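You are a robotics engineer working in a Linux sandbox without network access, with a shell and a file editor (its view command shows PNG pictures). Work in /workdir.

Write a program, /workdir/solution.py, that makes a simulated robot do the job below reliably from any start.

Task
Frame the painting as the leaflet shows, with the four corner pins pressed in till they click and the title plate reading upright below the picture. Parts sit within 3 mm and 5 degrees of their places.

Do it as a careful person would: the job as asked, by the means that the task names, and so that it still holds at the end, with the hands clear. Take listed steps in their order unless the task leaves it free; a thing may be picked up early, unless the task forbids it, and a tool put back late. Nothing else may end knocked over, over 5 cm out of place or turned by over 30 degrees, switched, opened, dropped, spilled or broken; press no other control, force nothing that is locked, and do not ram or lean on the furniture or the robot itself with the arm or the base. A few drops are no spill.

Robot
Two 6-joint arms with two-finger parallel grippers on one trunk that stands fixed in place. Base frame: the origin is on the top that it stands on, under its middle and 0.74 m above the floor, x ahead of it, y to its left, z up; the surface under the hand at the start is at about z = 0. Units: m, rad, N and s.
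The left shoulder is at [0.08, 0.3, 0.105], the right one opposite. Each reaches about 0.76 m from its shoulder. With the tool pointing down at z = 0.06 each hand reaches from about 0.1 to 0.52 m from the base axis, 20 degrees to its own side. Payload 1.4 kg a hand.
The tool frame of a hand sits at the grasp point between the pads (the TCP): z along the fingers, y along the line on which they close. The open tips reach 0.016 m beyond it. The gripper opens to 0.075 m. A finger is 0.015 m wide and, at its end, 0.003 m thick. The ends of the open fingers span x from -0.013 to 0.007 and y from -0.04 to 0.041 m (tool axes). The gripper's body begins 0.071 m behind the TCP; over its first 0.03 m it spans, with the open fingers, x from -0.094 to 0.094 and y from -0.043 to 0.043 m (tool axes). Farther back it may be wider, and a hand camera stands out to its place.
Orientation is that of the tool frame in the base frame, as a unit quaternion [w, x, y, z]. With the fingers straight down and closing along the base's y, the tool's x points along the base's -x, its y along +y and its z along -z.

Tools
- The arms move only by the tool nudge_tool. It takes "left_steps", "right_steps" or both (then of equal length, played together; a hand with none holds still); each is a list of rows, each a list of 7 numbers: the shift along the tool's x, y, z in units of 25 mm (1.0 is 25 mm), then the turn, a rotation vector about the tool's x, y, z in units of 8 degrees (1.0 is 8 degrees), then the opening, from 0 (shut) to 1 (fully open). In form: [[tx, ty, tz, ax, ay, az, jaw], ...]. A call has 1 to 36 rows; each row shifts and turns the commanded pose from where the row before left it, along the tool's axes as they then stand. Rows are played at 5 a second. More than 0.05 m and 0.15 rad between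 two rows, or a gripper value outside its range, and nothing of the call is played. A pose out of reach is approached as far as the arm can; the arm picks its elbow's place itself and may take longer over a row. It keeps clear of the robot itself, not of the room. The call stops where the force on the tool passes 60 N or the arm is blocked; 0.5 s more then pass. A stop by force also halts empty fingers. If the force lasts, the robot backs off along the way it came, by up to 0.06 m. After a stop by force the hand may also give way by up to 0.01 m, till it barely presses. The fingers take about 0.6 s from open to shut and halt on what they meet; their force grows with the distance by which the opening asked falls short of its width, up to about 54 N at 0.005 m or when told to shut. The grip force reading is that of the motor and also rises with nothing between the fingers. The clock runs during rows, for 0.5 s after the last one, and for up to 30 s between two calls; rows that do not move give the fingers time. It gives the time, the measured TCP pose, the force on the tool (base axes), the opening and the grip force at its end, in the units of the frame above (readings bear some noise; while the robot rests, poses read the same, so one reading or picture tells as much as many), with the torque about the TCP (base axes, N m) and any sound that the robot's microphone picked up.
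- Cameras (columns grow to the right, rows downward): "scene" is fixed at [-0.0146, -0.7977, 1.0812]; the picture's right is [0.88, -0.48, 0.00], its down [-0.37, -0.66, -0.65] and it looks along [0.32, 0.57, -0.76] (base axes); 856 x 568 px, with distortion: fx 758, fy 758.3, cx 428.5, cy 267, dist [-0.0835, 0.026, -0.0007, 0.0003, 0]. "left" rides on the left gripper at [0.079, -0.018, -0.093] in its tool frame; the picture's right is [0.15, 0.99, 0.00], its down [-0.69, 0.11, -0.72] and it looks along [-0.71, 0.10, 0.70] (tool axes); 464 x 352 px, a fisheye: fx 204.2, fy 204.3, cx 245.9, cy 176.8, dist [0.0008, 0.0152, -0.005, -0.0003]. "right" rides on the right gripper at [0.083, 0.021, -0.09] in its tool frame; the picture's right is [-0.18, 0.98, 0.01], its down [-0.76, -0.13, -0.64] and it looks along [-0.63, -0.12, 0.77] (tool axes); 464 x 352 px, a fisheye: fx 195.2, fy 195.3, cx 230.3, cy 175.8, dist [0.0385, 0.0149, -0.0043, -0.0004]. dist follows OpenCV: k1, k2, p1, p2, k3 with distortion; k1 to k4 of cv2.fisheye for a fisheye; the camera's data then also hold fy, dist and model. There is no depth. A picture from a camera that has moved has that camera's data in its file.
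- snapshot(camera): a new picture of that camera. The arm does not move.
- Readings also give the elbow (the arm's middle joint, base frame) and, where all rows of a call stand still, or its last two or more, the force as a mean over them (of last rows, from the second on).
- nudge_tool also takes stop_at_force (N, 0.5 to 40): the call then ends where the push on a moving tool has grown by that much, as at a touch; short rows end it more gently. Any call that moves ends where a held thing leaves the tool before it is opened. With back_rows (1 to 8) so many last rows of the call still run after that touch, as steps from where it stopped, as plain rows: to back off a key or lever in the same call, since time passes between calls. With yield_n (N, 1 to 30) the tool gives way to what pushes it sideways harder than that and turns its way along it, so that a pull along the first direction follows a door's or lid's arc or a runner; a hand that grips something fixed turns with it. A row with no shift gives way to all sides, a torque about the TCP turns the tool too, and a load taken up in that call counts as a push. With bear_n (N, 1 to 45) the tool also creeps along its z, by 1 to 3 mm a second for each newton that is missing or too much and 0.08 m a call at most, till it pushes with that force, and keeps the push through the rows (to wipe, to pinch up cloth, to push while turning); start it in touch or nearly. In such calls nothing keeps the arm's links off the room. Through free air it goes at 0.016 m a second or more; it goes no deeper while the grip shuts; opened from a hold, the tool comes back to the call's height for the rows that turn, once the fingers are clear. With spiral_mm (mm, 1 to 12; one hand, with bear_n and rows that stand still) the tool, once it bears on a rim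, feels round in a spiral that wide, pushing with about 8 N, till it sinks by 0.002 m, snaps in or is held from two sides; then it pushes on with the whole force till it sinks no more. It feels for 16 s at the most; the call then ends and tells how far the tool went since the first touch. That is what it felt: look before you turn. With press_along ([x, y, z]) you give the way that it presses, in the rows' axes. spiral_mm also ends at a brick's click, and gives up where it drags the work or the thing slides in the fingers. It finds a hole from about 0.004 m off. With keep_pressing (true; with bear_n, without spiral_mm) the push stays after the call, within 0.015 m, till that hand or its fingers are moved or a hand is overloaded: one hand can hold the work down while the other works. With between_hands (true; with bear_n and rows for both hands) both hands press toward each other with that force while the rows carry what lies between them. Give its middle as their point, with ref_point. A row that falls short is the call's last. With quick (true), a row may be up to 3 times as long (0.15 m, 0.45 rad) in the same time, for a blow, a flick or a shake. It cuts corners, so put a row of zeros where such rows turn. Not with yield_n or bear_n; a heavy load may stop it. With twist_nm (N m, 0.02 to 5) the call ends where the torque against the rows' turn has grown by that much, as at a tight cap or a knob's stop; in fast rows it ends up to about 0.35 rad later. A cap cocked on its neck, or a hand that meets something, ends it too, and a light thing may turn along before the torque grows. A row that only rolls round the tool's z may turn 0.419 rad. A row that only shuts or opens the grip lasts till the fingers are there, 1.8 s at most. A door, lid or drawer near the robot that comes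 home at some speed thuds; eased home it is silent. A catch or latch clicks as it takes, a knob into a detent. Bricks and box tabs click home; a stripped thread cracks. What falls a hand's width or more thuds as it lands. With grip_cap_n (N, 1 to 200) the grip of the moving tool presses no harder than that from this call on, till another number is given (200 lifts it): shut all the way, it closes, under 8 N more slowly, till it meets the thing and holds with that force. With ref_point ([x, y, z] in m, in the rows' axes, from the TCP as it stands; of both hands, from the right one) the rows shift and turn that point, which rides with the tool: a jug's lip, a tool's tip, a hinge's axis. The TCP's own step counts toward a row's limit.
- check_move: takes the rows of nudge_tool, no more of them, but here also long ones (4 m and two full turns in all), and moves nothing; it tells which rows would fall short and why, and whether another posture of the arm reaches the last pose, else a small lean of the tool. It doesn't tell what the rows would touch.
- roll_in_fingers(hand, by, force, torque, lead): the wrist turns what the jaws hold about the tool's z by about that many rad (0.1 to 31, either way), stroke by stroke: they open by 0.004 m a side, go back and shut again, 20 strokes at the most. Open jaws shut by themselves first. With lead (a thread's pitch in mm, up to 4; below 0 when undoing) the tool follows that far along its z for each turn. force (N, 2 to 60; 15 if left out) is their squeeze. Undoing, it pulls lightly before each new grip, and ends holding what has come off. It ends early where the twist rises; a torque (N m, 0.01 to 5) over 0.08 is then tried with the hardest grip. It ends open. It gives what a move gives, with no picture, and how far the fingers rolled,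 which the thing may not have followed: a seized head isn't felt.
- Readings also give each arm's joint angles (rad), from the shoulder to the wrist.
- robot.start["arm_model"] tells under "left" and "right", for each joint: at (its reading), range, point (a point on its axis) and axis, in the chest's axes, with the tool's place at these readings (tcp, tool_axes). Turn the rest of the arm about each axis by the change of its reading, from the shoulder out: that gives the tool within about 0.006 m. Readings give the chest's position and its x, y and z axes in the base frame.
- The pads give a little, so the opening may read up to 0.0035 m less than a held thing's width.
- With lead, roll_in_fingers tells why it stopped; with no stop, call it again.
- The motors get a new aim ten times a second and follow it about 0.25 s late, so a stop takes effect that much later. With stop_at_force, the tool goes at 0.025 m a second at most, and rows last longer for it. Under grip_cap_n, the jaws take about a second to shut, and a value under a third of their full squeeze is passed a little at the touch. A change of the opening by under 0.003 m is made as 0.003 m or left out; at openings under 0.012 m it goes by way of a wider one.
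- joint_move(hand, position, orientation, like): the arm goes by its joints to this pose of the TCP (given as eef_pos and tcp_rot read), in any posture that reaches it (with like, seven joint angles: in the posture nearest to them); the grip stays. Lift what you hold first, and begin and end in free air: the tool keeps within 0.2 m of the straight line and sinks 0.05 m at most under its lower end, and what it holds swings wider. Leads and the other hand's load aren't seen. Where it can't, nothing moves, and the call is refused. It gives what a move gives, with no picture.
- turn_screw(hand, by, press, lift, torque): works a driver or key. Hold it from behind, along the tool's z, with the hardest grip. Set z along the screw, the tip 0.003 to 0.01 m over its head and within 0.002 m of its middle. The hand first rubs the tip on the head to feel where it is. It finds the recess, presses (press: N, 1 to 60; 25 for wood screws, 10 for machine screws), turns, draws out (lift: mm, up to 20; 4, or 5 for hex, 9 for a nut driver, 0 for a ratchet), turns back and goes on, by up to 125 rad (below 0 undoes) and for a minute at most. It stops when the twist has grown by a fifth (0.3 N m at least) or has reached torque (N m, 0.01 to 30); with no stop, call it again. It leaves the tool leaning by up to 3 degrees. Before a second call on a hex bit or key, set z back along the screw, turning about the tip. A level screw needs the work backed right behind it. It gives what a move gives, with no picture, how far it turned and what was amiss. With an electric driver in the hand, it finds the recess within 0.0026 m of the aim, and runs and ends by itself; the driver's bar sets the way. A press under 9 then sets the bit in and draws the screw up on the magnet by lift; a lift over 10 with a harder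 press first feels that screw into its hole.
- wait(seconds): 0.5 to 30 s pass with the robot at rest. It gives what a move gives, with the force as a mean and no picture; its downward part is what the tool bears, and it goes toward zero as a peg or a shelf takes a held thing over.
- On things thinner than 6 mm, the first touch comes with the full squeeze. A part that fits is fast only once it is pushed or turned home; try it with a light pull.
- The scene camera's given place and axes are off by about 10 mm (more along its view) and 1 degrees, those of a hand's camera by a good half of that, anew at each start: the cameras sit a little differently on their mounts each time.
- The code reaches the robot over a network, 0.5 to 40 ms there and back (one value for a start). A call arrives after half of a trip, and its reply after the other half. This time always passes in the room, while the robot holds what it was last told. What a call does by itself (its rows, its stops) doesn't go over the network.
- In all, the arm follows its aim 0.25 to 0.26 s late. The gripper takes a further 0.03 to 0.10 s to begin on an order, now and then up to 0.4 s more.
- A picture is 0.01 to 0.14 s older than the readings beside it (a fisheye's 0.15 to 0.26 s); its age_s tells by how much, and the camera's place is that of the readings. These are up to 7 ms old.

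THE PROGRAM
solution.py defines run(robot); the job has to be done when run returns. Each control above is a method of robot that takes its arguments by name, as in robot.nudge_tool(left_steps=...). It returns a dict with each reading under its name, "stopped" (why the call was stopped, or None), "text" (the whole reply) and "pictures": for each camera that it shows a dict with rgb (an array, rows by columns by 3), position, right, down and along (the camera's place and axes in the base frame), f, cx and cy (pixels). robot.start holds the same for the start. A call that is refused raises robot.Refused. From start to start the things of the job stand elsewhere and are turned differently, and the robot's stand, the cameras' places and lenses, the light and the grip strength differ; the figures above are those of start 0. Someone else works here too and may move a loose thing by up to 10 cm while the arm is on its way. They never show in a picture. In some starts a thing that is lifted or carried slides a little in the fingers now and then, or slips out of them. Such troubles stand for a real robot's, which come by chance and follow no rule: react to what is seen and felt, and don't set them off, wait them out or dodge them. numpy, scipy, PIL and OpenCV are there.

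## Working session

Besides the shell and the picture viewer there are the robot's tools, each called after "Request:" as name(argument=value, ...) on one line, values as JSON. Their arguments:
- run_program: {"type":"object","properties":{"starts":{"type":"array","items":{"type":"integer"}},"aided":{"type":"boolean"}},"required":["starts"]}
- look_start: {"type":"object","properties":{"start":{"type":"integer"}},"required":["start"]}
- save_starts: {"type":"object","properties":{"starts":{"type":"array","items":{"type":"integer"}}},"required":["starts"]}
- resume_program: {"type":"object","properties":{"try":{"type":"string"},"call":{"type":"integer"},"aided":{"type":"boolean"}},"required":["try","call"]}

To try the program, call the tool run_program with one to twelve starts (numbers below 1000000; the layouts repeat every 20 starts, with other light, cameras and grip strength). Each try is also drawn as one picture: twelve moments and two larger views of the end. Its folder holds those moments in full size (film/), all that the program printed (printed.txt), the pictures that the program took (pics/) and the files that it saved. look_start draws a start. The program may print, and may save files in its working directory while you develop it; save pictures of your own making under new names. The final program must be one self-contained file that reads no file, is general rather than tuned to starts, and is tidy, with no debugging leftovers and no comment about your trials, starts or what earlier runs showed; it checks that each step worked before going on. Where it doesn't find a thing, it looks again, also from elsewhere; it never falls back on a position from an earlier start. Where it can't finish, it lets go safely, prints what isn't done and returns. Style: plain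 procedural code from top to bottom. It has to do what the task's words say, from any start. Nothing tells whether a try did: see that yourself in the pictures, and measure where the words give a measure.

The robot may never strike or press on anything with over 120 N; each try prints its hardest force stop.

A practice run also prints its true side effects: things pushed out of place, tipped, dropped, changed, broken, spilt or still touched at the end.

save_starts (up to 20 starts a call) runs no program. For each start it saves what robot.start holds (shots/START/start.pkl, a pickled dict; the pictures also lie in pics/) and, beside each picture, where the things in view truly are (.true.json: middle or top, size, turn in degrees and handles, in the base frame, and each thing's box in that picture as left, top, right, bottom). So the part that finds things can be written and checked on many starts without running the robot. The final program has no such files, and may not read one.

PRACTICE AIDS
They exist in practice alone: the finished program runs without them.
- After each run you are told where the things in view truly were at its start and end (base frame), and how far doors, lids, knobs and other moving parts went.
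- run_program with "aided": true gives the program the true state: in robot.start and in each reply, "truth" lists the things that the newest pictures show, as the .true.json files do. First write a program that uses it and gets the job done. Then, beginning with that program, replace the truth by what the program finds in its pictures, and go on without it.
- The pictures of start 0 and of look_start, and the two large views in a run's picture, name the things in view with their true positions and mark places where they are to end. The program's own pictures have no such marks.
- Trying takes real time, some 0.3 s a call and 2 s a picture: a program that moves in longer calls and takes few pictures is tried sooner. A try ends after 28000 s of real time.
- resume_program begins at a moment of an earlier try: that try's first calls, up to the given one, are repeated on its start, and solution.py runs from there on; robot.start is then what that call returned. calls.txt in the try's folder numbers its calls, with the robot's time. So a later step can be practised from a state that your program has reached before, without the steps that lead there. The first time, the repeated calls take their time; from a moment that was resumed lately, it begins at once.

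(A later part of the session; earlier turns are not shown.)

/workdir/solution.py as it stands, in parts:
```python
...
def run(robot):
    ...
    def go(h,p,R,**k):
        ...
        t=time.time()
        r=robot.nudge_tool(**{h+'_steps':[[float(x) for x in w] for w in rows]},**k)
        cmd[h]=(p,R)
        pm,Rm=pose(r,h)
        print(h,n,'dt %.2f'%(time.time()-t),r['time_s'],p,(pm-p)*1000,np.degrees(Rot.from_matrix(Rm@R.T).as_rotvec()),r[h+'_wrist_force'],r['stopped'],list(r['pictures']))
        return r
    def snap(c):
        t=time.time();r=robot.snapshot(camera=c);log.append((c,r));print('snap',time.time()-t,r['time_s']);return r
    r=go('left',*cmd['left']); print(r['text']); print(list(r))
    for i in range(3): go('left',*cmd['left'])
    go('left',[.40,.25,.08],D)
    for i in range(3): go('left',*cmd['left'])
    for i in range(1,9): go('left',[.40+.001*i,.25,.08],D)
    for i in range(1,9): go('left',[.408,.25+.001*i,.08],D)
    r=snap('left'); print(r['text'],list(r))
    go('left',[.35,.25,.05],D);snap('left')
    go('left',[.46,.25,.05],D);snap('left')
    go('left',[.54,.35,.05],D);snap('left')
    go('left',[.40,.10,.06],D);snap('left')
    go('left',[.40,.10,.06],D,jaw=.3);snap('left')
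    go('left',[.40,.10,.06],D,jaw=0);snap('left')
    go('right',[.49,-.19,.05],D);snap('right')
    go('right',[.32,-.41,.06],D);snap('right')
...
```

```bash
cd /workdir; ls -R runs | head -40; head -c 3500 runs/002_start8/printed.txt; head -5 runs/002_start8/calls.txt
```

```text
runs:
002_start8

runs/002_start8:
calls.txt
film
film.png
pics
printed.txt
solution.py

runs/002_start8/film:
00_0s.png
01_0s.png
02_5s.png
03_5s.png
04_5s.png
05_10s.png
06_10s.png
07_15s.png
08_15s.png
09_15s.png
10_18s.png
11_18s.png

runs/002_start8/pics:
000_left.json
000_left.png
000_right.json
000_right.png
000_scene.json
000_scene.png
028_left.json
028_left.png
/workdir/runs/002_start8 ['Refused', 'start']
left 1 dt 0.46 0.8 [0.4    0.296  0.1301] [ 0.1 -0.1  0. ] [0. 0. 0.] [-0.7, 0.4, 0.7] None []
time_s: 0.8
left_eef_pos: [0.4001, 0.2959, 0.1301]
left_tcp_rot: [0.005, -0.005, 1.0, -0.005]
left_wrist_force: [-0.7, 0.4, 0.7]
left_mean force: [-0.02, -0.18, 0.01]
left_moment: [-0.01, -0.03, -0.01]
left_opening: 0.075
left_gripper_force: 0.2
left_joint angles: [0.003, 0.433, 0.0, 1.274, 1.426, 1.56, 0.014]
left_elbow: [0.191, 0.2989, 0.3449]
right_eef_pos: [0.3995, -0.2968, 0.1305]
right_tcp_rot: [0.004, 0.003, 1.0, 0.003]
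right_wrist_force: [0.3, 0.5, -0.3]
right_mean force: [-0.51, -0.13, -0.22]
right_moment: [-0.03, 0.0, 0.0]
right_opening: 0.075
right_gripper_force: 0.0
right_joint angles: [0.005, 0.433, 0.0, 1.272, 1.428, 1.566, 0.01]
right_elbow: [0.1907, -0.299, 0.345]
left joints allow a turn about the tool's z of: [2.094, -2.094]
chest position: [-0.0001, -0.0, 0.1051]
chest axes: [[1.0, 0.0, 0.0], [0.0, 1.0, 0.0], [0.0, 0.0, 1.0]]
['stopped', 'text', 'time_s', 'left_eef_pos', 'left_tcp_rot', 'left_wrist_force', 'left_mean force', 'left_moment', 'left_opening', 'left_gripper_force', 'left_joint angles', 'left_elbow', 'right_eef_pos', 'right_tcp_rot', 'right_wrist_force', 'right_mean force', 'right_moment', 'right_opening', 'right_gripper_force', 'right_joint angles', 'right_elbow', "left joints allow a turn about the tool's z of", 'chest position', 'chest axes', 'truth', 'pictures']
left 1 dt 0.47 1.5 [0.4    0.296  0.1301] [ 0.1 -0.1  0. ] [0. 0. 0.] [-0.3, 0.7, -0.1] None []
left 1 dt 0.47 2.2 [0.4    0.296  0.1301] [ 0.1 -0.1  0. ] [0. 0. 0.] [0.7, 0.2, 0.4] None []
left 1 dt 0.36 2.9 [0.4    0.296  0.1301] [ 0.1 -0.1  0. ] [0. 0. 0.] [-0.2, -1.2, -0.4] None []
left 3 dt 0.69 4.0 [0.4  0.25 0.08] [-2.7 -0.2  2.2] [-0.4583  0.8021 -1.0313] [-0.6, 0.8, 1.5] None []
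left 1 dt 0.84 4.7 [0.4  0.25 0.08] [-0.3 -0.3  1.5] [-0.4584  0.3438 -0.6875] [0.3, 0.4, 2.1] None []
left 1 dt 0.85 5.4 [0.4  0.25 0.08] [-0.3 -0.3  1.5] [-0.4584  0.3438 -0.6875] [-0.7, 0.2, 2.2] None []
left 1 dt 1.02 6.2 [0.4  0.25 0.08] [-0.3 -0.3  1.5] [-0.4584  0.3438 -0.6875] [-0.4, -0.4, 2.2] None []
left 1 dt 0.37 6.9 [0.401 0.25  0.08 ] [-1.  -0.5  0.5] [-0.4584  0.4584 -0.6875] [-5.9, 0.0, -0.6] None []
left 1 dt 0.36 7.6 [0.402 0.25  0.08 ] [-2.  -0.5  0.5] [-0.4584  0.4584 -0.6875] [-6.0, 0.8, -1.4] None []
left 1 dt 0.37 8.3 [0.403 0.25  0.08 ] [-3.  -0.5  0.5] [-0.4584  0.4584 -0.6875] [-5.7, 0.4, -0.9] None []
left 1 dt 0.37 9.0 [0.404 0.25  0.08 ] [-2.8 -0.5  0.3] [-0.4584  0.4584 -0.6875] [-5.4, -0.2, -1.5] None []
left 1 dt 0.35 9.7 [0.405 0.25  0.08 ] [-2.5 -0.6  0.9] [-0.4584  0.2292 -0.6875] [-5.4, -0.3, -0.5] None []
left 1 dt 0.35 10.4 [0.406 0.25  0.08 ] [-0.8 -0.3  0.8] [-0.4584  0.     -0.5729] [-6.0, 0.5, -1.4] None []
left 1 dt 0.62 11.2 [0.407 0.25  0.08 ] [ 0.1 -0.5  0.4] [-0.4584 -0.1146 -0.5729] [-5.8, 1.2, -1.6] None []
left 1 dt 0.36 11.9 [0.408 0.25  0.08 ] [ 1.6 -1.   0.9] [-0.5729 -0.3438 -0.5729] [-5.8, 0.1, -1.4] None []
left 1 dt 0.35 12.6 [0.408 0.251 0.08 ] [ 1.5 -1.9  0.9] [-0.5729 -0.3438 -0.5729] [-0.2, 0.2, 1.1] None []
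left 1 dt 0.34 13.3 [0.408 0.252 0.08 ] [ 0.9 -1.5  0.1] [-0.4584 -0.1146 -0.4584] [2.7, -0.9, 1.3] None []
left 1 dt 0.36 14.0 [0.408 0.253 0.08 ] [ 0.9 -2.   0.2] [-0.4584 -0.1146 -0.3438] [1.4, -0.7, 0.5] None []
left 1 dt 0.35 14.7 [0.408 0.254 0.08 ] [ 0.9 -2.2  0. ] [-0.4584 -0.1146 -0.3438] [1.6, -1.2, 0.6] None []
left 1 dt 0.37 15.5 [0.408 0.255 0.08 1 0.8 s nudge_tool
2 1.5 s nudge_tool
3 2.2 s nudge_tool
4 2.9 s nudge_tool
5 4.0 s nudge_tool
```

```bash
cd /workdir; python3 - <<'EOF'
s=open('solution.py').read()
a=s.index("    r=go('left',*cmd['left']); print"); b=s.index("    r=snap('left'); print")
s=s[:a]+"    go('left',[.40,.25,.08],D)\n"+s[b:]
s=s.replace("print('snap',time.time()-t,r['time_s'])","print('snap %.1f'%(time.time()-t))")
open('solution.py','w').write(s)
EOF
```

```text
(no output)
```

Request:
run_program(starts=[8], aided=true)

```text
start 8: the program ran to its end; ended at 16 s after 22 calls; force stops 0; side effects: none; picture: runs/003_start8/film.png
truly, at the start (base frame, m): drilled frame rail middle [0.438, 0.261, 0.007], turned 166.0 degrees; long frame rail middle [0.42, 0.204, 0.007], turned 174.0 degrees; short frame rail middle [0.379, -0.212, 0.007], turned 174.0 degrees; short frame rail middle [0.404, -0.303, 0.007], turned -177.0 degrees; title plate middle [0.505, 0.346, 0.006], turned 128.0 degrees; corner pin middle [0.28, -0.405, 0.006], turned -50.0 degrees; corner pin middle [0.456, -0.178, 0.006], turned 10.0 degrees; corner pin middle [0.207, -0.231, 0.003], turned 48.0 degrees; corner pin middle [0.422, -0.474, 0.003], turned -77.0 degrees; framing board middle [0.399, -0.009, 0.011], turned -96.0 degrees; mounted painting middle [0.399, -0.009, 0.005], turned -96.0 degrees; framing leaflet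 middle [0.661, -0.035, 0.119], turned -96.0 degrees
truly, at the end (base frame, m): drilled frame rail middle [0.438, 0.261, 0.007], turned 166.0 degrees; long frame rail middle [0.42, 0.204, 0.007], turned 174.0 degrees; short frame rail middle [0.379, -0.212, 0.007], turned 174.0 degrees; short frame rail middle [0.404, -0.303, 0.007], turned -177.0 degrees; title plate middle [0.505, 0.346, 0.006], turned 128.0 degrees; corner pin middle [0.28, -0.405, 0.006], turned -50.0 degrees; corner pin middle [0.456, -0.178, 0.006], turned 10.0 degrees; corner pin middle [0.207, -0.231, 0.003], turned 48.0 degrees; corner pin middle [0.42, -0.474, 0.003], turned -77.0 degrees; mounted painting middle [0.399, -0.009, 0.005], turned -96.0 degrees; framing board middle [0.399, -0.009, 0.011], turned -96.0 degrees; framing leaflet middle [0.661, -0.035, 0.119], turned -96.0 degrees
/workdir/runs/003_start8 ['Refused', 'start']
left 3 dt 0.68 1.1 [0.4  0.25 0.08] [-4.4  0.1  1.1] [-0.4583  0.8021 -1.0313] [-0.7, -0.4, 1.2] None []
snap 0.4
taken ['stopped', 'text', 'taken', 'truth', 'pictures']
left 2 dt 0.57 2.1 [0.35 0.25 0.05] [-7.7 -0.1 -0.5] [-0.2292  2.0624 -0.6875] [4.0, -0.2, -0.4] None []
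snap 0.3
left 4 dt 0.65 3.4 [0.46 0.25 0.05] [ 3.7 -5.9 -0.1] [-0.6875 -1.375   0.5729] [-5.4, 1.1, -0.9] None []
snap 0.4
left 5 dt 0.59 4.7 [0.54 0.35 0.05] [-25.4 -35.7  -1.6] [-0.3438 -0.9167  0.6875] [3.4, 0.5, 0.4] None []
snap 0.4
left 10 dt 1.24 7.2 [0.4  0.1  0.06] [-28.6 -35.4  -1.7] [-0.5729  0.     -1.2604] [-2.7, 1.7, -1.4] None []
snap 0.6
left 1 dt 0.47 8.4 [0.4  0.1  0.06] [-29.  -36.5  -1.9] [-0.4584 -0.1146 -0.3438] [2.3, -1.9, 0.0] None []
snap 0.3
left 1 dt 0.39 9.3 [0.4  0.1  0.06] [-28.7 -36.1  -1.9] [-0.4584 -0.1146 -0.3438] [0.8, -0.4, -0.2] None []
snap 0.3
right 6 dt 0.76 11.0 [ 0.49 -0.19  0.05] [0.  3.6 1.9] [ 0.4583 -0.9167  0.6875] [-7.2, -0.9, -1.9] None []
snap 0.3
right 10 dt 1.13 13.6 [ 0.32 -0.41  0.06] [-1.8  1.6  0.4] [-0.2292  0.8021 -1.1459] [4.6, -0.8, 0.4] None []
snap 0.5
right 7 dt 0.87 15.5 [ 0.33 -0.21  0.05] [-2.6 -0.4 -1.4] [0.2292 0.3438 1.1459] [-3.0, -1.4, -0.7] None []
snap 0.3
snap 0.6
left hand would fall short: row 1 (row 1: joint 4 at its end (1 is at the shoulder); short by 0.131 m and 0.0 rad; no clear posture reaches the last pose from here; it does with the tool turned by [0.0, -0.524, 0.0] rad about the base axes)
```

```bash
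cd /workdir; cat > vw.py <<'EOF'
import cv2,numpy as np,sys
def grid(ims,cols,out,scale=1):
    h=max(i.shape[0] for i in ims);w=max(i.shape[1] for i in ims)
    ims=[cv2.copyMakeBorder(i if i.ndim==3 else cv2.cvtColor(i,cv2.COLOR_GRAY2BGR),0,h-i.shape[0],0,w-i.shape[1],cv2.BORDER_CONSTANT) for i in ims]
    while len(ims)%cols: ims.append(np.zeros_like(ims[0]))
    g=np.vstack([np.hstack(ims[i:i+cols]) for i in range(0,len(ims),cols)])
    if scale!=1: g=cv2.resize(g,None,fx=scale,fy=scale,interpolation=cv2.INTER_CUBIC if scale>1 else cv2.INTER_AREA)
    cv2.imwrite(out,g)
if __name__=='__main__':
    grid([cv2.imread(f) for f in sys.argv[3:]],int(sys.argv[1]),'/workdir/v/a.png',float(sys.argv[2]))
EOF
ls runs/003_start8/pics/*.png; python3 vw.py 3 1.4 $(ls runs/003_start8/pics/*t.png | tail -n +3)
```

```text
runs/003_start8/pics/000_left.png
runs/003_start8/pics/000_right.png
runs/003_start8/pics/000_scene.png
runs/003_start8/pics/002_left.png
runs/003_start8/pics/004_left.png
runs/003_start8/pics/006_left.png
runs/003_start8/pics/008_left.png
runs/003_start8/pics/011_left.png
runs/003_start8/pics/013_left.png
runs/003_start8/pics/015_left.png
runs/003_start8/pics/017_right.png
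runs/003_start8/pics/020_right.png
runs/003_start8/pics/022_right.png
runs/003_start8/pics/023_scene.png
```

View /workdir/v/a.png

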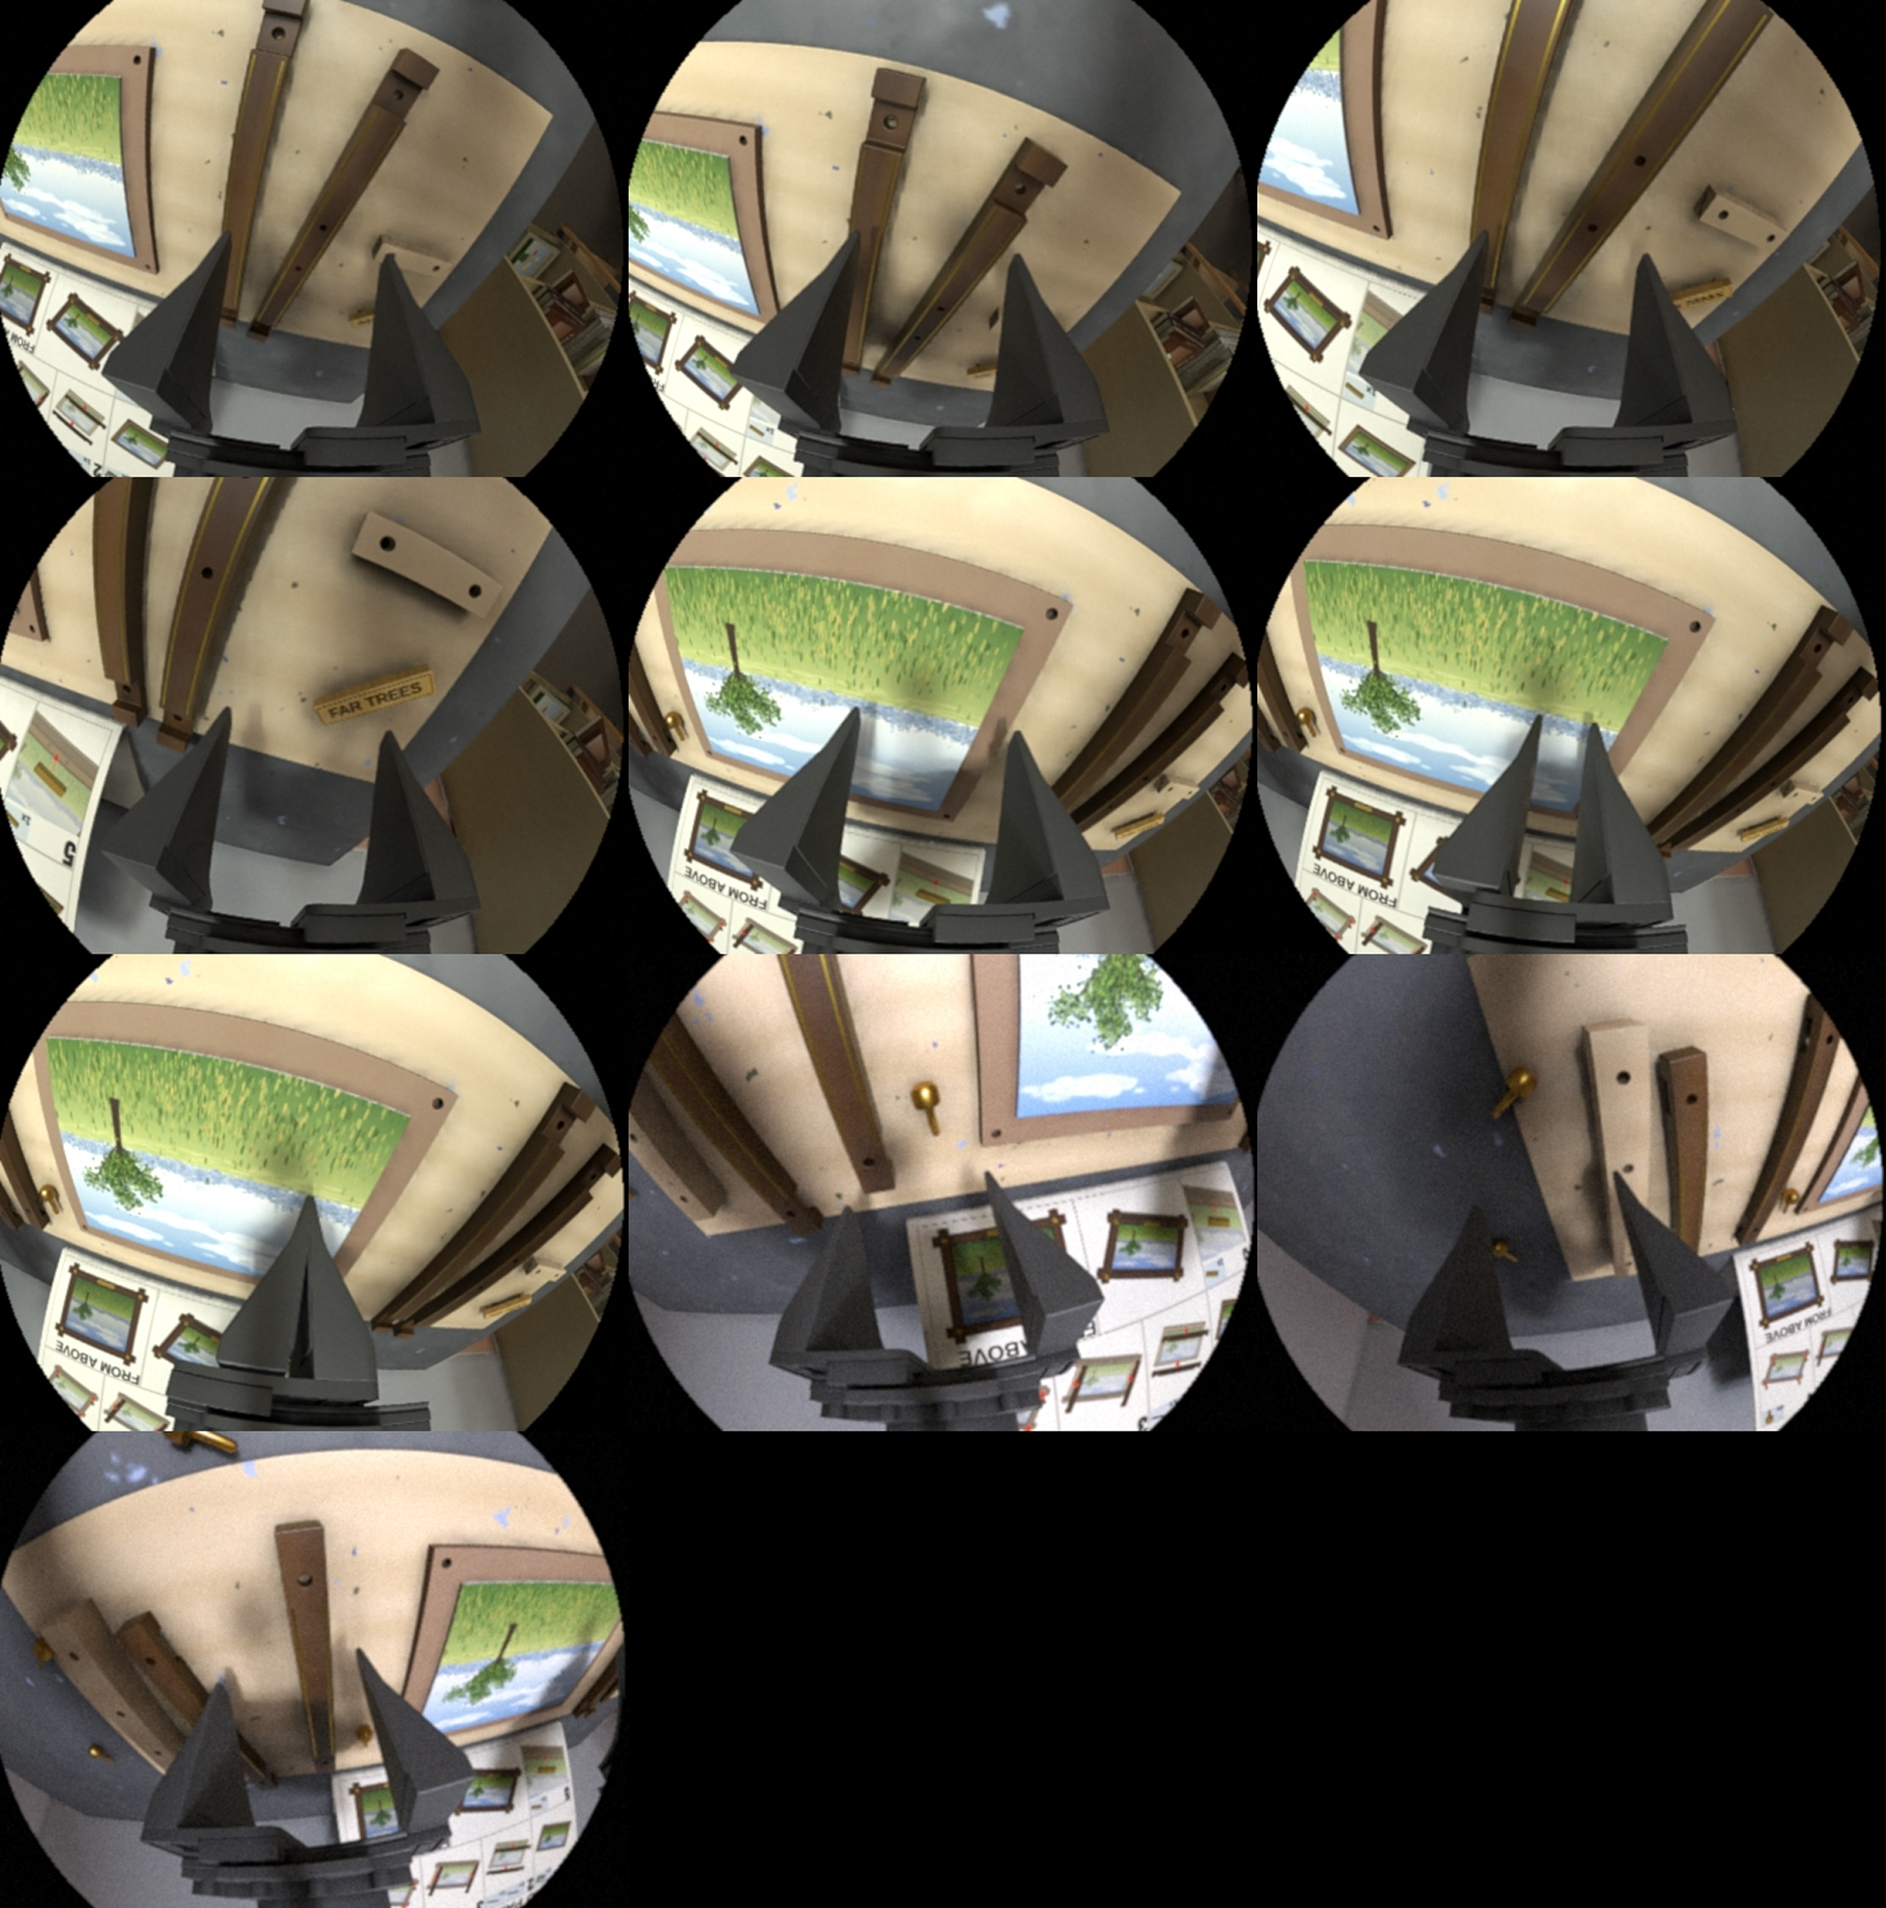

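```bash
cd /workdir
cat > geo.py <<'EOF'
import numpy as np, cv2
from scipy.spatial.transform import Rotation as Rot
np.set_printoptions(precision=4,suppress=True,linewidth=200)
def rot(v): return Rot.from_rotvec(v).as_matrix()
def rotvec(R): return Rot.from_matrix(R).as_rotvec()
def frame(R=None,p=(0,0,0)):
    T=np.eye(4)
    if R is not None: T[:3,:3]=R
    T[:3,3]=p; return T
def flat(x,y,z,yaw): return frame(rot([0,0,yaw]),(x,y,z))
def inv(T): return frame(T[:3,:3].T,-T[:3,:3].T@T[:3,3])
def put(T,P): return np.asarray(P,float)@T[:3,:3].T+T[:3,3]
def cam_pose(pic):
    R=np.array([pic['right'],pic['down'],pic['along']]).T
    u,_,v=np.linalg.svd(R); return frame(u@v,pic['position'])
def tool_pose(r,h): return frame(Rot.from_quat(r[h+'_tcp_rot'],scalar_first=True).as_matrix(),r[h+'_eef_pos'])
def project(pic,P):
    x,y,z=P[...,0],P[...,1],P[...,2]; k=pic['dist']
    if pic['model']=='fisheye':
        r=np.hypot(x,y)+1e-12; t=np.arctan2(r,z); t2=np.minimum(t*t,2.5)
        g=t*(1+t2*(k[0]+t2*(k[1]+t2*(k[2]+t2*k[3]))))/r
        u,v=x*g,y*g
    else:
        z=np.maximum(z,1e-3); a,b=x/z,y/z; r2=np.minimum(a*a+b*b,1.5)
        g=1+r2*(k[0]+r2*(k[1]+r2*k[4]))
        u=a*g+2*k[2]*a*b+k[3]*(r2+2*a*a); v=b*g+k[2]*(r2+2*b*b)+2*k[3]*a*b
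    return np.stack([pic['cx']+pic['f']*u,pic['cy']+pic['fy']*v],-1)
def rays(pic,uv):
    uv=np.asarray(uv,float); K=np.array([[pic['f'],0,pic['cx']],[0,pic['fy'],pic['cy']],[0,0,1]])
    f=cv2.fisheye.undistortPoints if pic['model']=='fisheye' else cv2.undistortPoints
    n=f(uv.reshape(-1,1,2),K,np.asarray(pic['dist'],float)).reshape(-1,2)
    d=np.c_[n,np.ones(len(n))]; d/=np.linalg.norm(d,axis=1)[:,None]
    return d.reshape(uv.shape[:-1]+(3,))
def ortho(pic,T,xr,yr,res,z=0,img=None,inter=cv2.INTER_CUBIC):
    X,Y=np.meshgrid(np.arange(xr[0],xr[1],res),np.arange(yr[1],yr[0],-res))
    uv=project(pic,put(T,np.stack([X,Y,X*0+z],-1))).astype(np.float32)
    return cv2.remap(pic['rgb'] if img is None else img,uv[...,0],uv[...,1],inter)
def fk(m,q):
    T=np.eye(4); ax=[];pt=[]
    for j in range(7):
        a=np.array(m['axis'][j]);c=np.array(m['point'][j])+m['chest']
        ax.append(T[:3,:3]@a);pt.append(put(T,c))
        R=cv2.Rodrigues(a*(q[j]-m['at'][j]))[0]; T=T@frame(R,c-R@c)
    T=T@frame(np.array(m['tool_axes']).T,np.array(m['tcp'])+m['chest'])
    ax=np.array(ax);pt=np.array(pt)
    return T,np.vstack([np.cross(ax,T[:3,3]-pt).T,ax.T]),pt
def ik(m,T,q):
    q=np.array(q,float);lo,hi=np.array(m['range']).T
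    for i in range(40):
        A,J,_=fk(m,q); e=np.r_[T[:3,3]-A[:3,3],.2*rotvec(T[:3,:3]@A[:3,:3].T)];J[3:]*=.2
        if np.linalg.norm(e)<1e-5: break
        d=J.T@np.linalg.solve(J@J.T+1e-5*np.eye(6),e); q=np.clip(q+d*min(1,.4/np.abs(d).max()),lo,hi)
    return q,np.linalg.norm(e)
def model(st,h):
    m=dict(st['arm_model'][h]);m['chest']=np.array(st['chest position']);return m
D=np.diag([-1.,1,-1])
EOF
cat > dev.py <<'EOF'
from geo import *
import pickle
class B: pass
def init(robot):
    b=B();b.robot=robot;b.last=robot.start;b.cmd={h:tool_pose(robot.start,h) for h in('left','right')};b.jaw=dict(left=1,right=1);b.log=[('start',robot.start)];b.out=open('out.txt','w');b.m={h:model(robot.start,h) for h in b.cmd} if 'arm_model' in robot.start else None
    return b
def rows_to(T0,T,jaw,step=.03,ang=.13,n=None):
    rv=rotvec(T0[:3,:3].T@T[:3,:3]);d=T[:3,3]-T0[:3,3]
    n=n or int(max(1,np.ceil(np.linalg.norm(d)/step),np.ceil(np.linalg.norm(rv)/ang)))
    return [[float(x) for x in (*((T0[:3,:3]@rot(rv*i/n)).T@d/n/.025),*(np.degrees(rv)/n/8),jaw)] for i in range(n)]
def go(b,h,T,jaw=None,step=.03,ang=.13,n=None,rest=0,**k):
    if jaw is not None: b.jaw[h]=jaw
    rows=rows_to(b.cmd[h],T,b.jaw[h],step,ang,n)+[[0,0,0,0,0,0,float(b.jaw[h])]]*rest
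    for i in range(0,len(rows),36):
        r=b.robot.nudge_tool(**{h+'_steps':rows[i:i+36]},**k)
    b.cmd[h]=T.copy();b.last=r;M=tool_pose(r,h)
    b.log.append(('go',h,T,r))
    print(h,len(rows),r['time_s'],T[:3,3],((M-T)[:3,3]*1000).round(1),np.degrees(rotvec(M[:3,:3]@T[:3,:3].T)).round(2),r[h+'_wrist_force'],r[h+'_opening'],r[h+'_gripper_force'],r['stopped'],{k:v for k,v in r.items() if not k.startswith(('left_','right_','chest','left j','right j')) and k not in('stopped','text','time_s','truth','pictures')} or '',file=b.out,flush=True)
    return r
def snap(b,c):
    r=b.robot.snapshot(camera=c);b.log.append(('pic',c,r['pictures'][c],b.last,r.get('truth')));b.truth=r.get('truth');return r['pictures'][c]
def save(b): pickle.dump(b.log,open('log.pkl','wb'))
def tool(p,yaw=0,pitch=0,side=0):
    return frame(rot([0,0,np.radians(yaw)])@rot([0,-np.radians(pitch),0])@rot([np.radians(side),0,0])@D,p)
EOF
cat > solution.py <<'EOF'
import sys; sys.path.insert(0,'/workdir')
from dev import *
def run(robot):
    b=init(robot); rng=np.random.default_rng(1)
    tr=robot.start['truth']; tr=tr['things'] if isinstance(tr,dict) else tr
    P=np.array([t for t in tr if t['name']=='mounted painting'][0]['centre'])
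    for h,sg in(('left',1),('right',-1)):
        home=b.cmd[h].copy();n=0
        while n<36:
            p=P+[rng.uniform(-.1,.1),rng.uniform(-.1,.16)*sg,rng.uniform(.07,.17)]
            az=np.degrees(np.arctan2(p[1]-.3*sg,p[0]-.06))
            T=tool(p,az,rng.uniform(0,35),rng.uniform(-25,25))@flat(0,0,0,rng.uniform(-1.6,1.6))
            q=b.last[h+'_joint angles'];ok=True
            rv=rotvec(b.cmd[h][:3,:3].T@T[:3,:3])
            for u in np.linspace(.1,1,10):
                q,e=ik(b.m[h],frame(b.cmd[h][:3,:3]@rot(rv*u),b.cmd[h][:3,3]*(1-u)+u*p),q)
                if e>1e-4 or q[3]<.35 or q[4]>1.5: ok=False;break
            if not ok: continue
            n+=1
            go(b,h,T,rest=2);snap(b,h)
            if n%6==0:
                for d in ([.004,0,0],[-.004,0,0],[0,.004,0],[0,-.004,0]):
                    go(b,h,frame(None,d)@T,n=2,rest=1);snap(b,h)
        go(b,h,tool(P+[-.05,.1*sg,.08],-20*sg,15))
        for j in (1,.75,.5,.25,.0,1): go(b,h,b.cmd[h],jaw=j,rest=2);snap(b,h)
        go(b,h,home)
    save(b)
EOF
```

```text
(no output)
```

Request:
run_program(starts=[8,2,6], aided=true)

```text
start 8: the program ran to its end; ended at 286 s after 268 calls; force stops 0; side effects: none; picture: runs/004_start8/film.png
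truly, at the start (base frame, m): drilled frame rail middle [0.438, 0.261, 0.007], turned 166.0 degrees; long frame rail middle [0.42, 0.204, 0.007], turned 174.0 degrees; short frame rail middle [0.379, -0.212, 0.007], turned 174.0 degrees; short frame rail middle [0.404, -0.303, 0.007], turned -177.0 degrees; title plate middle [0.505, 0.346, 0.006], turned 128.0 degrees; corner pin middle [0.28, -0.405, 0.006], turned -50.0 degrees; corner pin middle [0.456, -0.178, 0.006], turned 10.0 degrees; corner pin middle [0.207, -0.231, 0.003], turned 48.0 degrees; corner pin middle [0.422, -0.474, 0.003], turned -77.0 degrees; framing board middle [0.399, -0.009, 0.011], turned -96.0 degrees; mounted painting middle [0.399, -0.009, 0.005], turned -96.0 degrees; framing leaflet middle [0.661, -0.035, 0.119], turned -96.0 degrees
truly, at the end (base frame, m): drilled frame rail middle [0.438, 0.261, 0.007], turned 166.0 degrees; long frame rail middle [0.42, 0.204, 0.007], turned 174.0 degrees; short frame rail middle [0.379, -0.212, 0.007], turned 174.0 degrees; short frame rail middle [0.404, -0.303, 0.007], turned -177.0 degrees; title plate middle [0.505, 0.346, 0.006], turned 128.0 degrees; corner pin middle [0.28, -0.405, 0.006], turned -50.0 degrees; corner pin middle [0.456, -0.178, 0.006], turned 10.0 degrees; corner pin middle [0.207, -0.231, 0.003], turned 48.0 degrees; corner pin middle [0.42, -0.474, 0.003], turned -77.0 degrees; framing board middle [0.399, -0.009, 0.011], turned -96.0 degrees; mounted painting middle [0.399, -0.009, 0.005], turned -96.0 degrees; framing leaflet middle [0.661, -0.035, 0.119], turned -96.0 degrees

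start 2: the program ran to its end; ended at 293 s after 268 calls; force stops 0; side effects: none; picture: runs/004_start2/film.png
truly, at the start (base frame, m): drilled frame rail middle [0.421, 0.276, 0.012], turned 174.0 degrees; long frame rail middle [0.412, 0.228, 0.012], turned 170.0 degrees; short frame rail middle [0.232, -0.174, 0.012], turned -9.0 degrees; short frame rail middle [0.365, -0.277, 0.012], turned 175.0 degrees; title plate middle [0.316, 0.34, 0.011], turned -10.0 degrees; corner pin middle [0.22, -0.387, 0.011], turned 140.0 degrees; corner pin middle [0.42, -0.403, 0.011], turned -23.0 degrees; corner pin middle [0.445, -0.323, 0.011], turned 137.0 degrees; corner pin middle [0.235, -0.348, 0.011], turned 42.0 degrees; framing board middle [0.392, -0.001, 0.015], turned -96.0 degrees; mounted painting middle [0.392, -0.001, 0.009], turned -96.0 degrees; framing leaflet middle [0.66, -0.031, 0.122], turned -96.0 degrees
truly, at the end (base frame, m): drilled frame rail middle [0.421, 0.276, 0.012], turned 174.0 degrees; long frame rail middle [0.412, 0.228, 0.012], turned 170.0 degrees; short frame rail middle [0.232, -0.174, 0.012], turned -9.0 degrees; short frame rail middle [0.365, -0.277, 0.012], turned 175.0 degrees; title plate middle [0.316, 0.34, 0.011], turned -10.0 degrees; corner pin middle [0.22, -0.387, 0.011], turned 140.0 degrees; corner pin middle [0.42, -0.403, 0.011], turned -23.0 degrees; corner pin middle [0.445, -0.323, 0.011], turned 137.0 degrees; corner pin middle [0.235, -0.348, 0.011], turned 42.0 degrees; framing board middle [0.392, -0.001, 0.015], turned -96.0 degrees; mounted painting middle [0.392, -0.001, 0.009], turned -96.0 degrees; framing leaflet middle [0.66, -0.031, 0.122], turned -96.0 degrees

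start 6: the program ran to its end; ended at 288 s after 268 calls; force stops 0; side effects: none; picture: runs/004_start6/film.png
truly, at the start (base frame, m): drilled frame rail middle [0.353, 0.298, 0.004], turned 5.0 degrees; long frame rail middle [0.376, 0.23, 0.004], turned -168.0 degrees; short frame rail middle [0.309, -0.257, 0.004], turned 1.0 degrees; short frame rail middle [0.276, -0.416, 0.004], turned -113.0 degrees; title plate middle [0.297, 0.347, 0.004], turned 167.0 degrees; corner pin middle [0.572, -0.485, 0.0], turned -83.0 degrees; corner pin middle [0.633, -0.388, 0.0], turned 170.0 degrees; corner pin middle [0.444, -0.306, 0.004], turned -18.0 degrees; corner pin middle [0.382, -0.318, 0.003], turned 18.0 degrees; mounted painting middle [0.394, -0.005, 0.002], turned -84.0 degrees; framing board middle [0.394, -0.005, 0.008], turned -84.0 degrees; framing leaflet middle [0.657, 0.023, 0.119], turned -84.0 degrees
truly, at the end (base frame, m): drilled frame rail middle [0.353, 0.298, 0.004], turned 5.0 degrees; long frame rail middle [0.376, 0.23, 0.004], turned -168.0 degrees; short frame rail middle [0.309, -0.257, 0.004], turned 1.0 degrees; short frame rail middle [0.276, -0.416, 0.004], turned -113.0 degrees; title plate middle [0.297, 0.347, 0.004], turned 167.0 degrees; corner pin middle [0.572, -0.485, 0.0], turned -83.0 degrees; corner pin middle [0.633, -0.388, 0.0], turned 170.0 degrees; corner pin middle [0.444, -0.306, 0.004], turned -18.0 degrees; corner pin middle [0.382, -0.318, 0.003], turned 18.0 degrees; mounted painting middle [0.394, -0.005, 0.002], turned -84.0 degrees; framing board middle [0.394, -0.005, 0.008], turned -84.0 degrees; framing leaflet middle [0.657, 0.023, 0.119], turned -84.0 degrees
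```

```bash
cd /workdir; df -h . | tail -1; du -sh runs; sed -n 1,22p runs/004_start8/out.txt | cut -c1-110; cat > t1.py <<'EOF'
from geo import *
import pickle
from vw import grid
log=pickle.load(open('runs/004_start8/log.pkl','rb'))
st=log[0][1];tr=st['truth']
t=[t for t in tr if t['name']=='mounted painting'][0];print(t)
P=flat(*t['centre'][:2],t['foot_top_z'][1],np.radians(t['yaw']))
pics=[l for l in log if l[0]=='pic']
ims=[ortho(l[2],inv(cam_pose(l[2]))@P,(-.18,.18),(-.15,.15),.0008)[...,::-1] for l in pics[:5]+pics[10:13]+pics[66:70]]
grid(ims,4,'v/a.png')
EOF
python3 t1.py
```

```text
/dev/vda        252G  1.8G   80G   3% /
325M	runs
left 8 2.2 [0.4014 0.1381 0.0894] [ 0.6  4.7 -3.9] [ 0.89  0.31 -0.02] [4.2, -1.8, 0.6] 0.075 0.0 None 
left 6 3.9 [0.3649 0.096  0.1053] [2.4 0.9 1.2] [ 0.46 -0.83  0.2 ] [-3.5, 1.8, -1.8] 0.075 0.1 None 
left 19 8.2 [ 0.3397 -0.0408  0.15  ] [ 0.4 -0.3  0.9] [-0.85  0.28  0.66] [-0.3, 0.0, 0.9] 0.075 0.1 None 
left 9 10.6 [0.4913 0.0794 0.1291] [1.5 2.7 3.9] [ 0.27 -0.52  0.52] [-7.5, 3.3, -3.3] 0.075 0.1 None 
left 9 12.9 [ 0.4022 -0.0789  0.1373] [-4.6 -0.1 -0.9] [ 0.3   0.53 -0.88] [-2.1, 3.5, -1.2] 0.075 0.0 None 
left 7 14.8 [0.3069 0.0284 0.1209] [ 0.3  1.3 -2.3] [ 0.12 -0.38 -0.57] [-0.3, 1.5, -2.4] 0.075 0.0 None 
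left 3 16.0 [0.3109 0.0284 0.1209] [0.8 0.4 1.5] [-0.2  -0.59 -0.02] [-3.9, 5.0, -2.2] 0.075 0.1 None 
left 3 17.1 [0.3029 0.0284 0.1209] [ 2.2 -1.1 -0.8] [ 0.25 -0.15 -0.56] [4.3, -4.2, 1.2] 0.075 0.1 None 
left 3 18.2 [0.3069 0.0324 0.1209] [ 0.9 -0.9 -0.7] [ 0.27 -0.27  0.11] [2.3, -3.8, 0.2] 0.075 0.0 None 
left 3 19.4 [0.3069 0.0244 0.1209] [ 1.5 -0.   1.7] [-0.08 -0.51 -0.33] [-2.9, 4.6, -1.8] 0.075 0.0 None 
left 8 21.5 [0.3286 0.1041 0.1433] [ 0.6  1.9 -0.5] [0.66 0.36 0.62] [3.2, -2.0, 2.5] 0.075 0.0 None 
left 9 23.8 [ 0.3373 -0.0878  0.1605] [ 0.  -0.5  1.9] [-0.4  -0.32 -0.96] [-2.8, 6.6, -3.4] 0.075 0.0 None 
left 7 25.8 [ 0.3538 -0.1072  0.1396] [ 1.2 -0.2  3.6] [-0.25 -1.05 -0.28] [-2.5, 3.7, -0.8] 0.075 0.0 None 
left 8 27.9 [0.342  0.0572 0.1555] [ 4.3  0.1 -0.4] [ 0.02 -0.32  1.05] [4.5, -2.5, 1.3] 0.075 0.0 None 
left 6 29.7 [0.3202 0.0556 0.113 ] [ 1.6 -2.7  3.7] [-0.87 -0.4  -0.98] [-0.1, 0.8, 0.2] 0.075 0.0 None 
left 6 31.4 [0.4163 0.1093 0.1476] [4.  1.8 3.7] [ 0.15 -0.98 -0.58] [-6.2, 2.9, -3.4] 0.075 0.1 None 
left 3 32.6 [0.4203 0.1093 0.1476] [2.3 2.  3.2] [ 0.13 -0.96 -0.35] [-5.9, 1.7, -3.7] 0.075 0.0 None 
left 3 33.7 [0.4123 0.1093 0.1476] [-0.1  2.7 -0.3] [ 0.65  0.27 -0.51] [5.9, -2.1, 2.6] 0.075 0.0 None 
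left 3 34.8 [0.4163 0.1133 0.1476] [-0.5  2.3  1.1] [0.48 0.09 0.07] [-2.9, 0.0, -1.9] 0.075 0.0 None 
left 3 36.0 [0.4163 0.1053 0.1476] [-1.4  3.8  0.1] [ 0.41 -0.06 -0.5 ] [-5.6, 3.6, -2.3] 0.075 0.1 None 
left 11 38.7 [ 0.3209 -0.0562  0.1034] [ 2.2 -0.   2.2] [ 0.02 -0.45  0.64] [-5.1, 6.1, -3.0] 0.075 0.0 None 
left 10 41.2 [0.4933 0.0924 0.1541] [-4.2  2.2 -4.4] [-0.26  0.85  0.59] [4.9, -3.7, 1.9] 0.075 0.2 None 
{'name': 'mounted painting', 'centre': [0.399, -0.009, 0.005], 'size': [0.265, 0.209, 0.012], 'yaw': -96.0, 'tilt': 0, 'foot_top_z': [-0.001, 0.011]}
```

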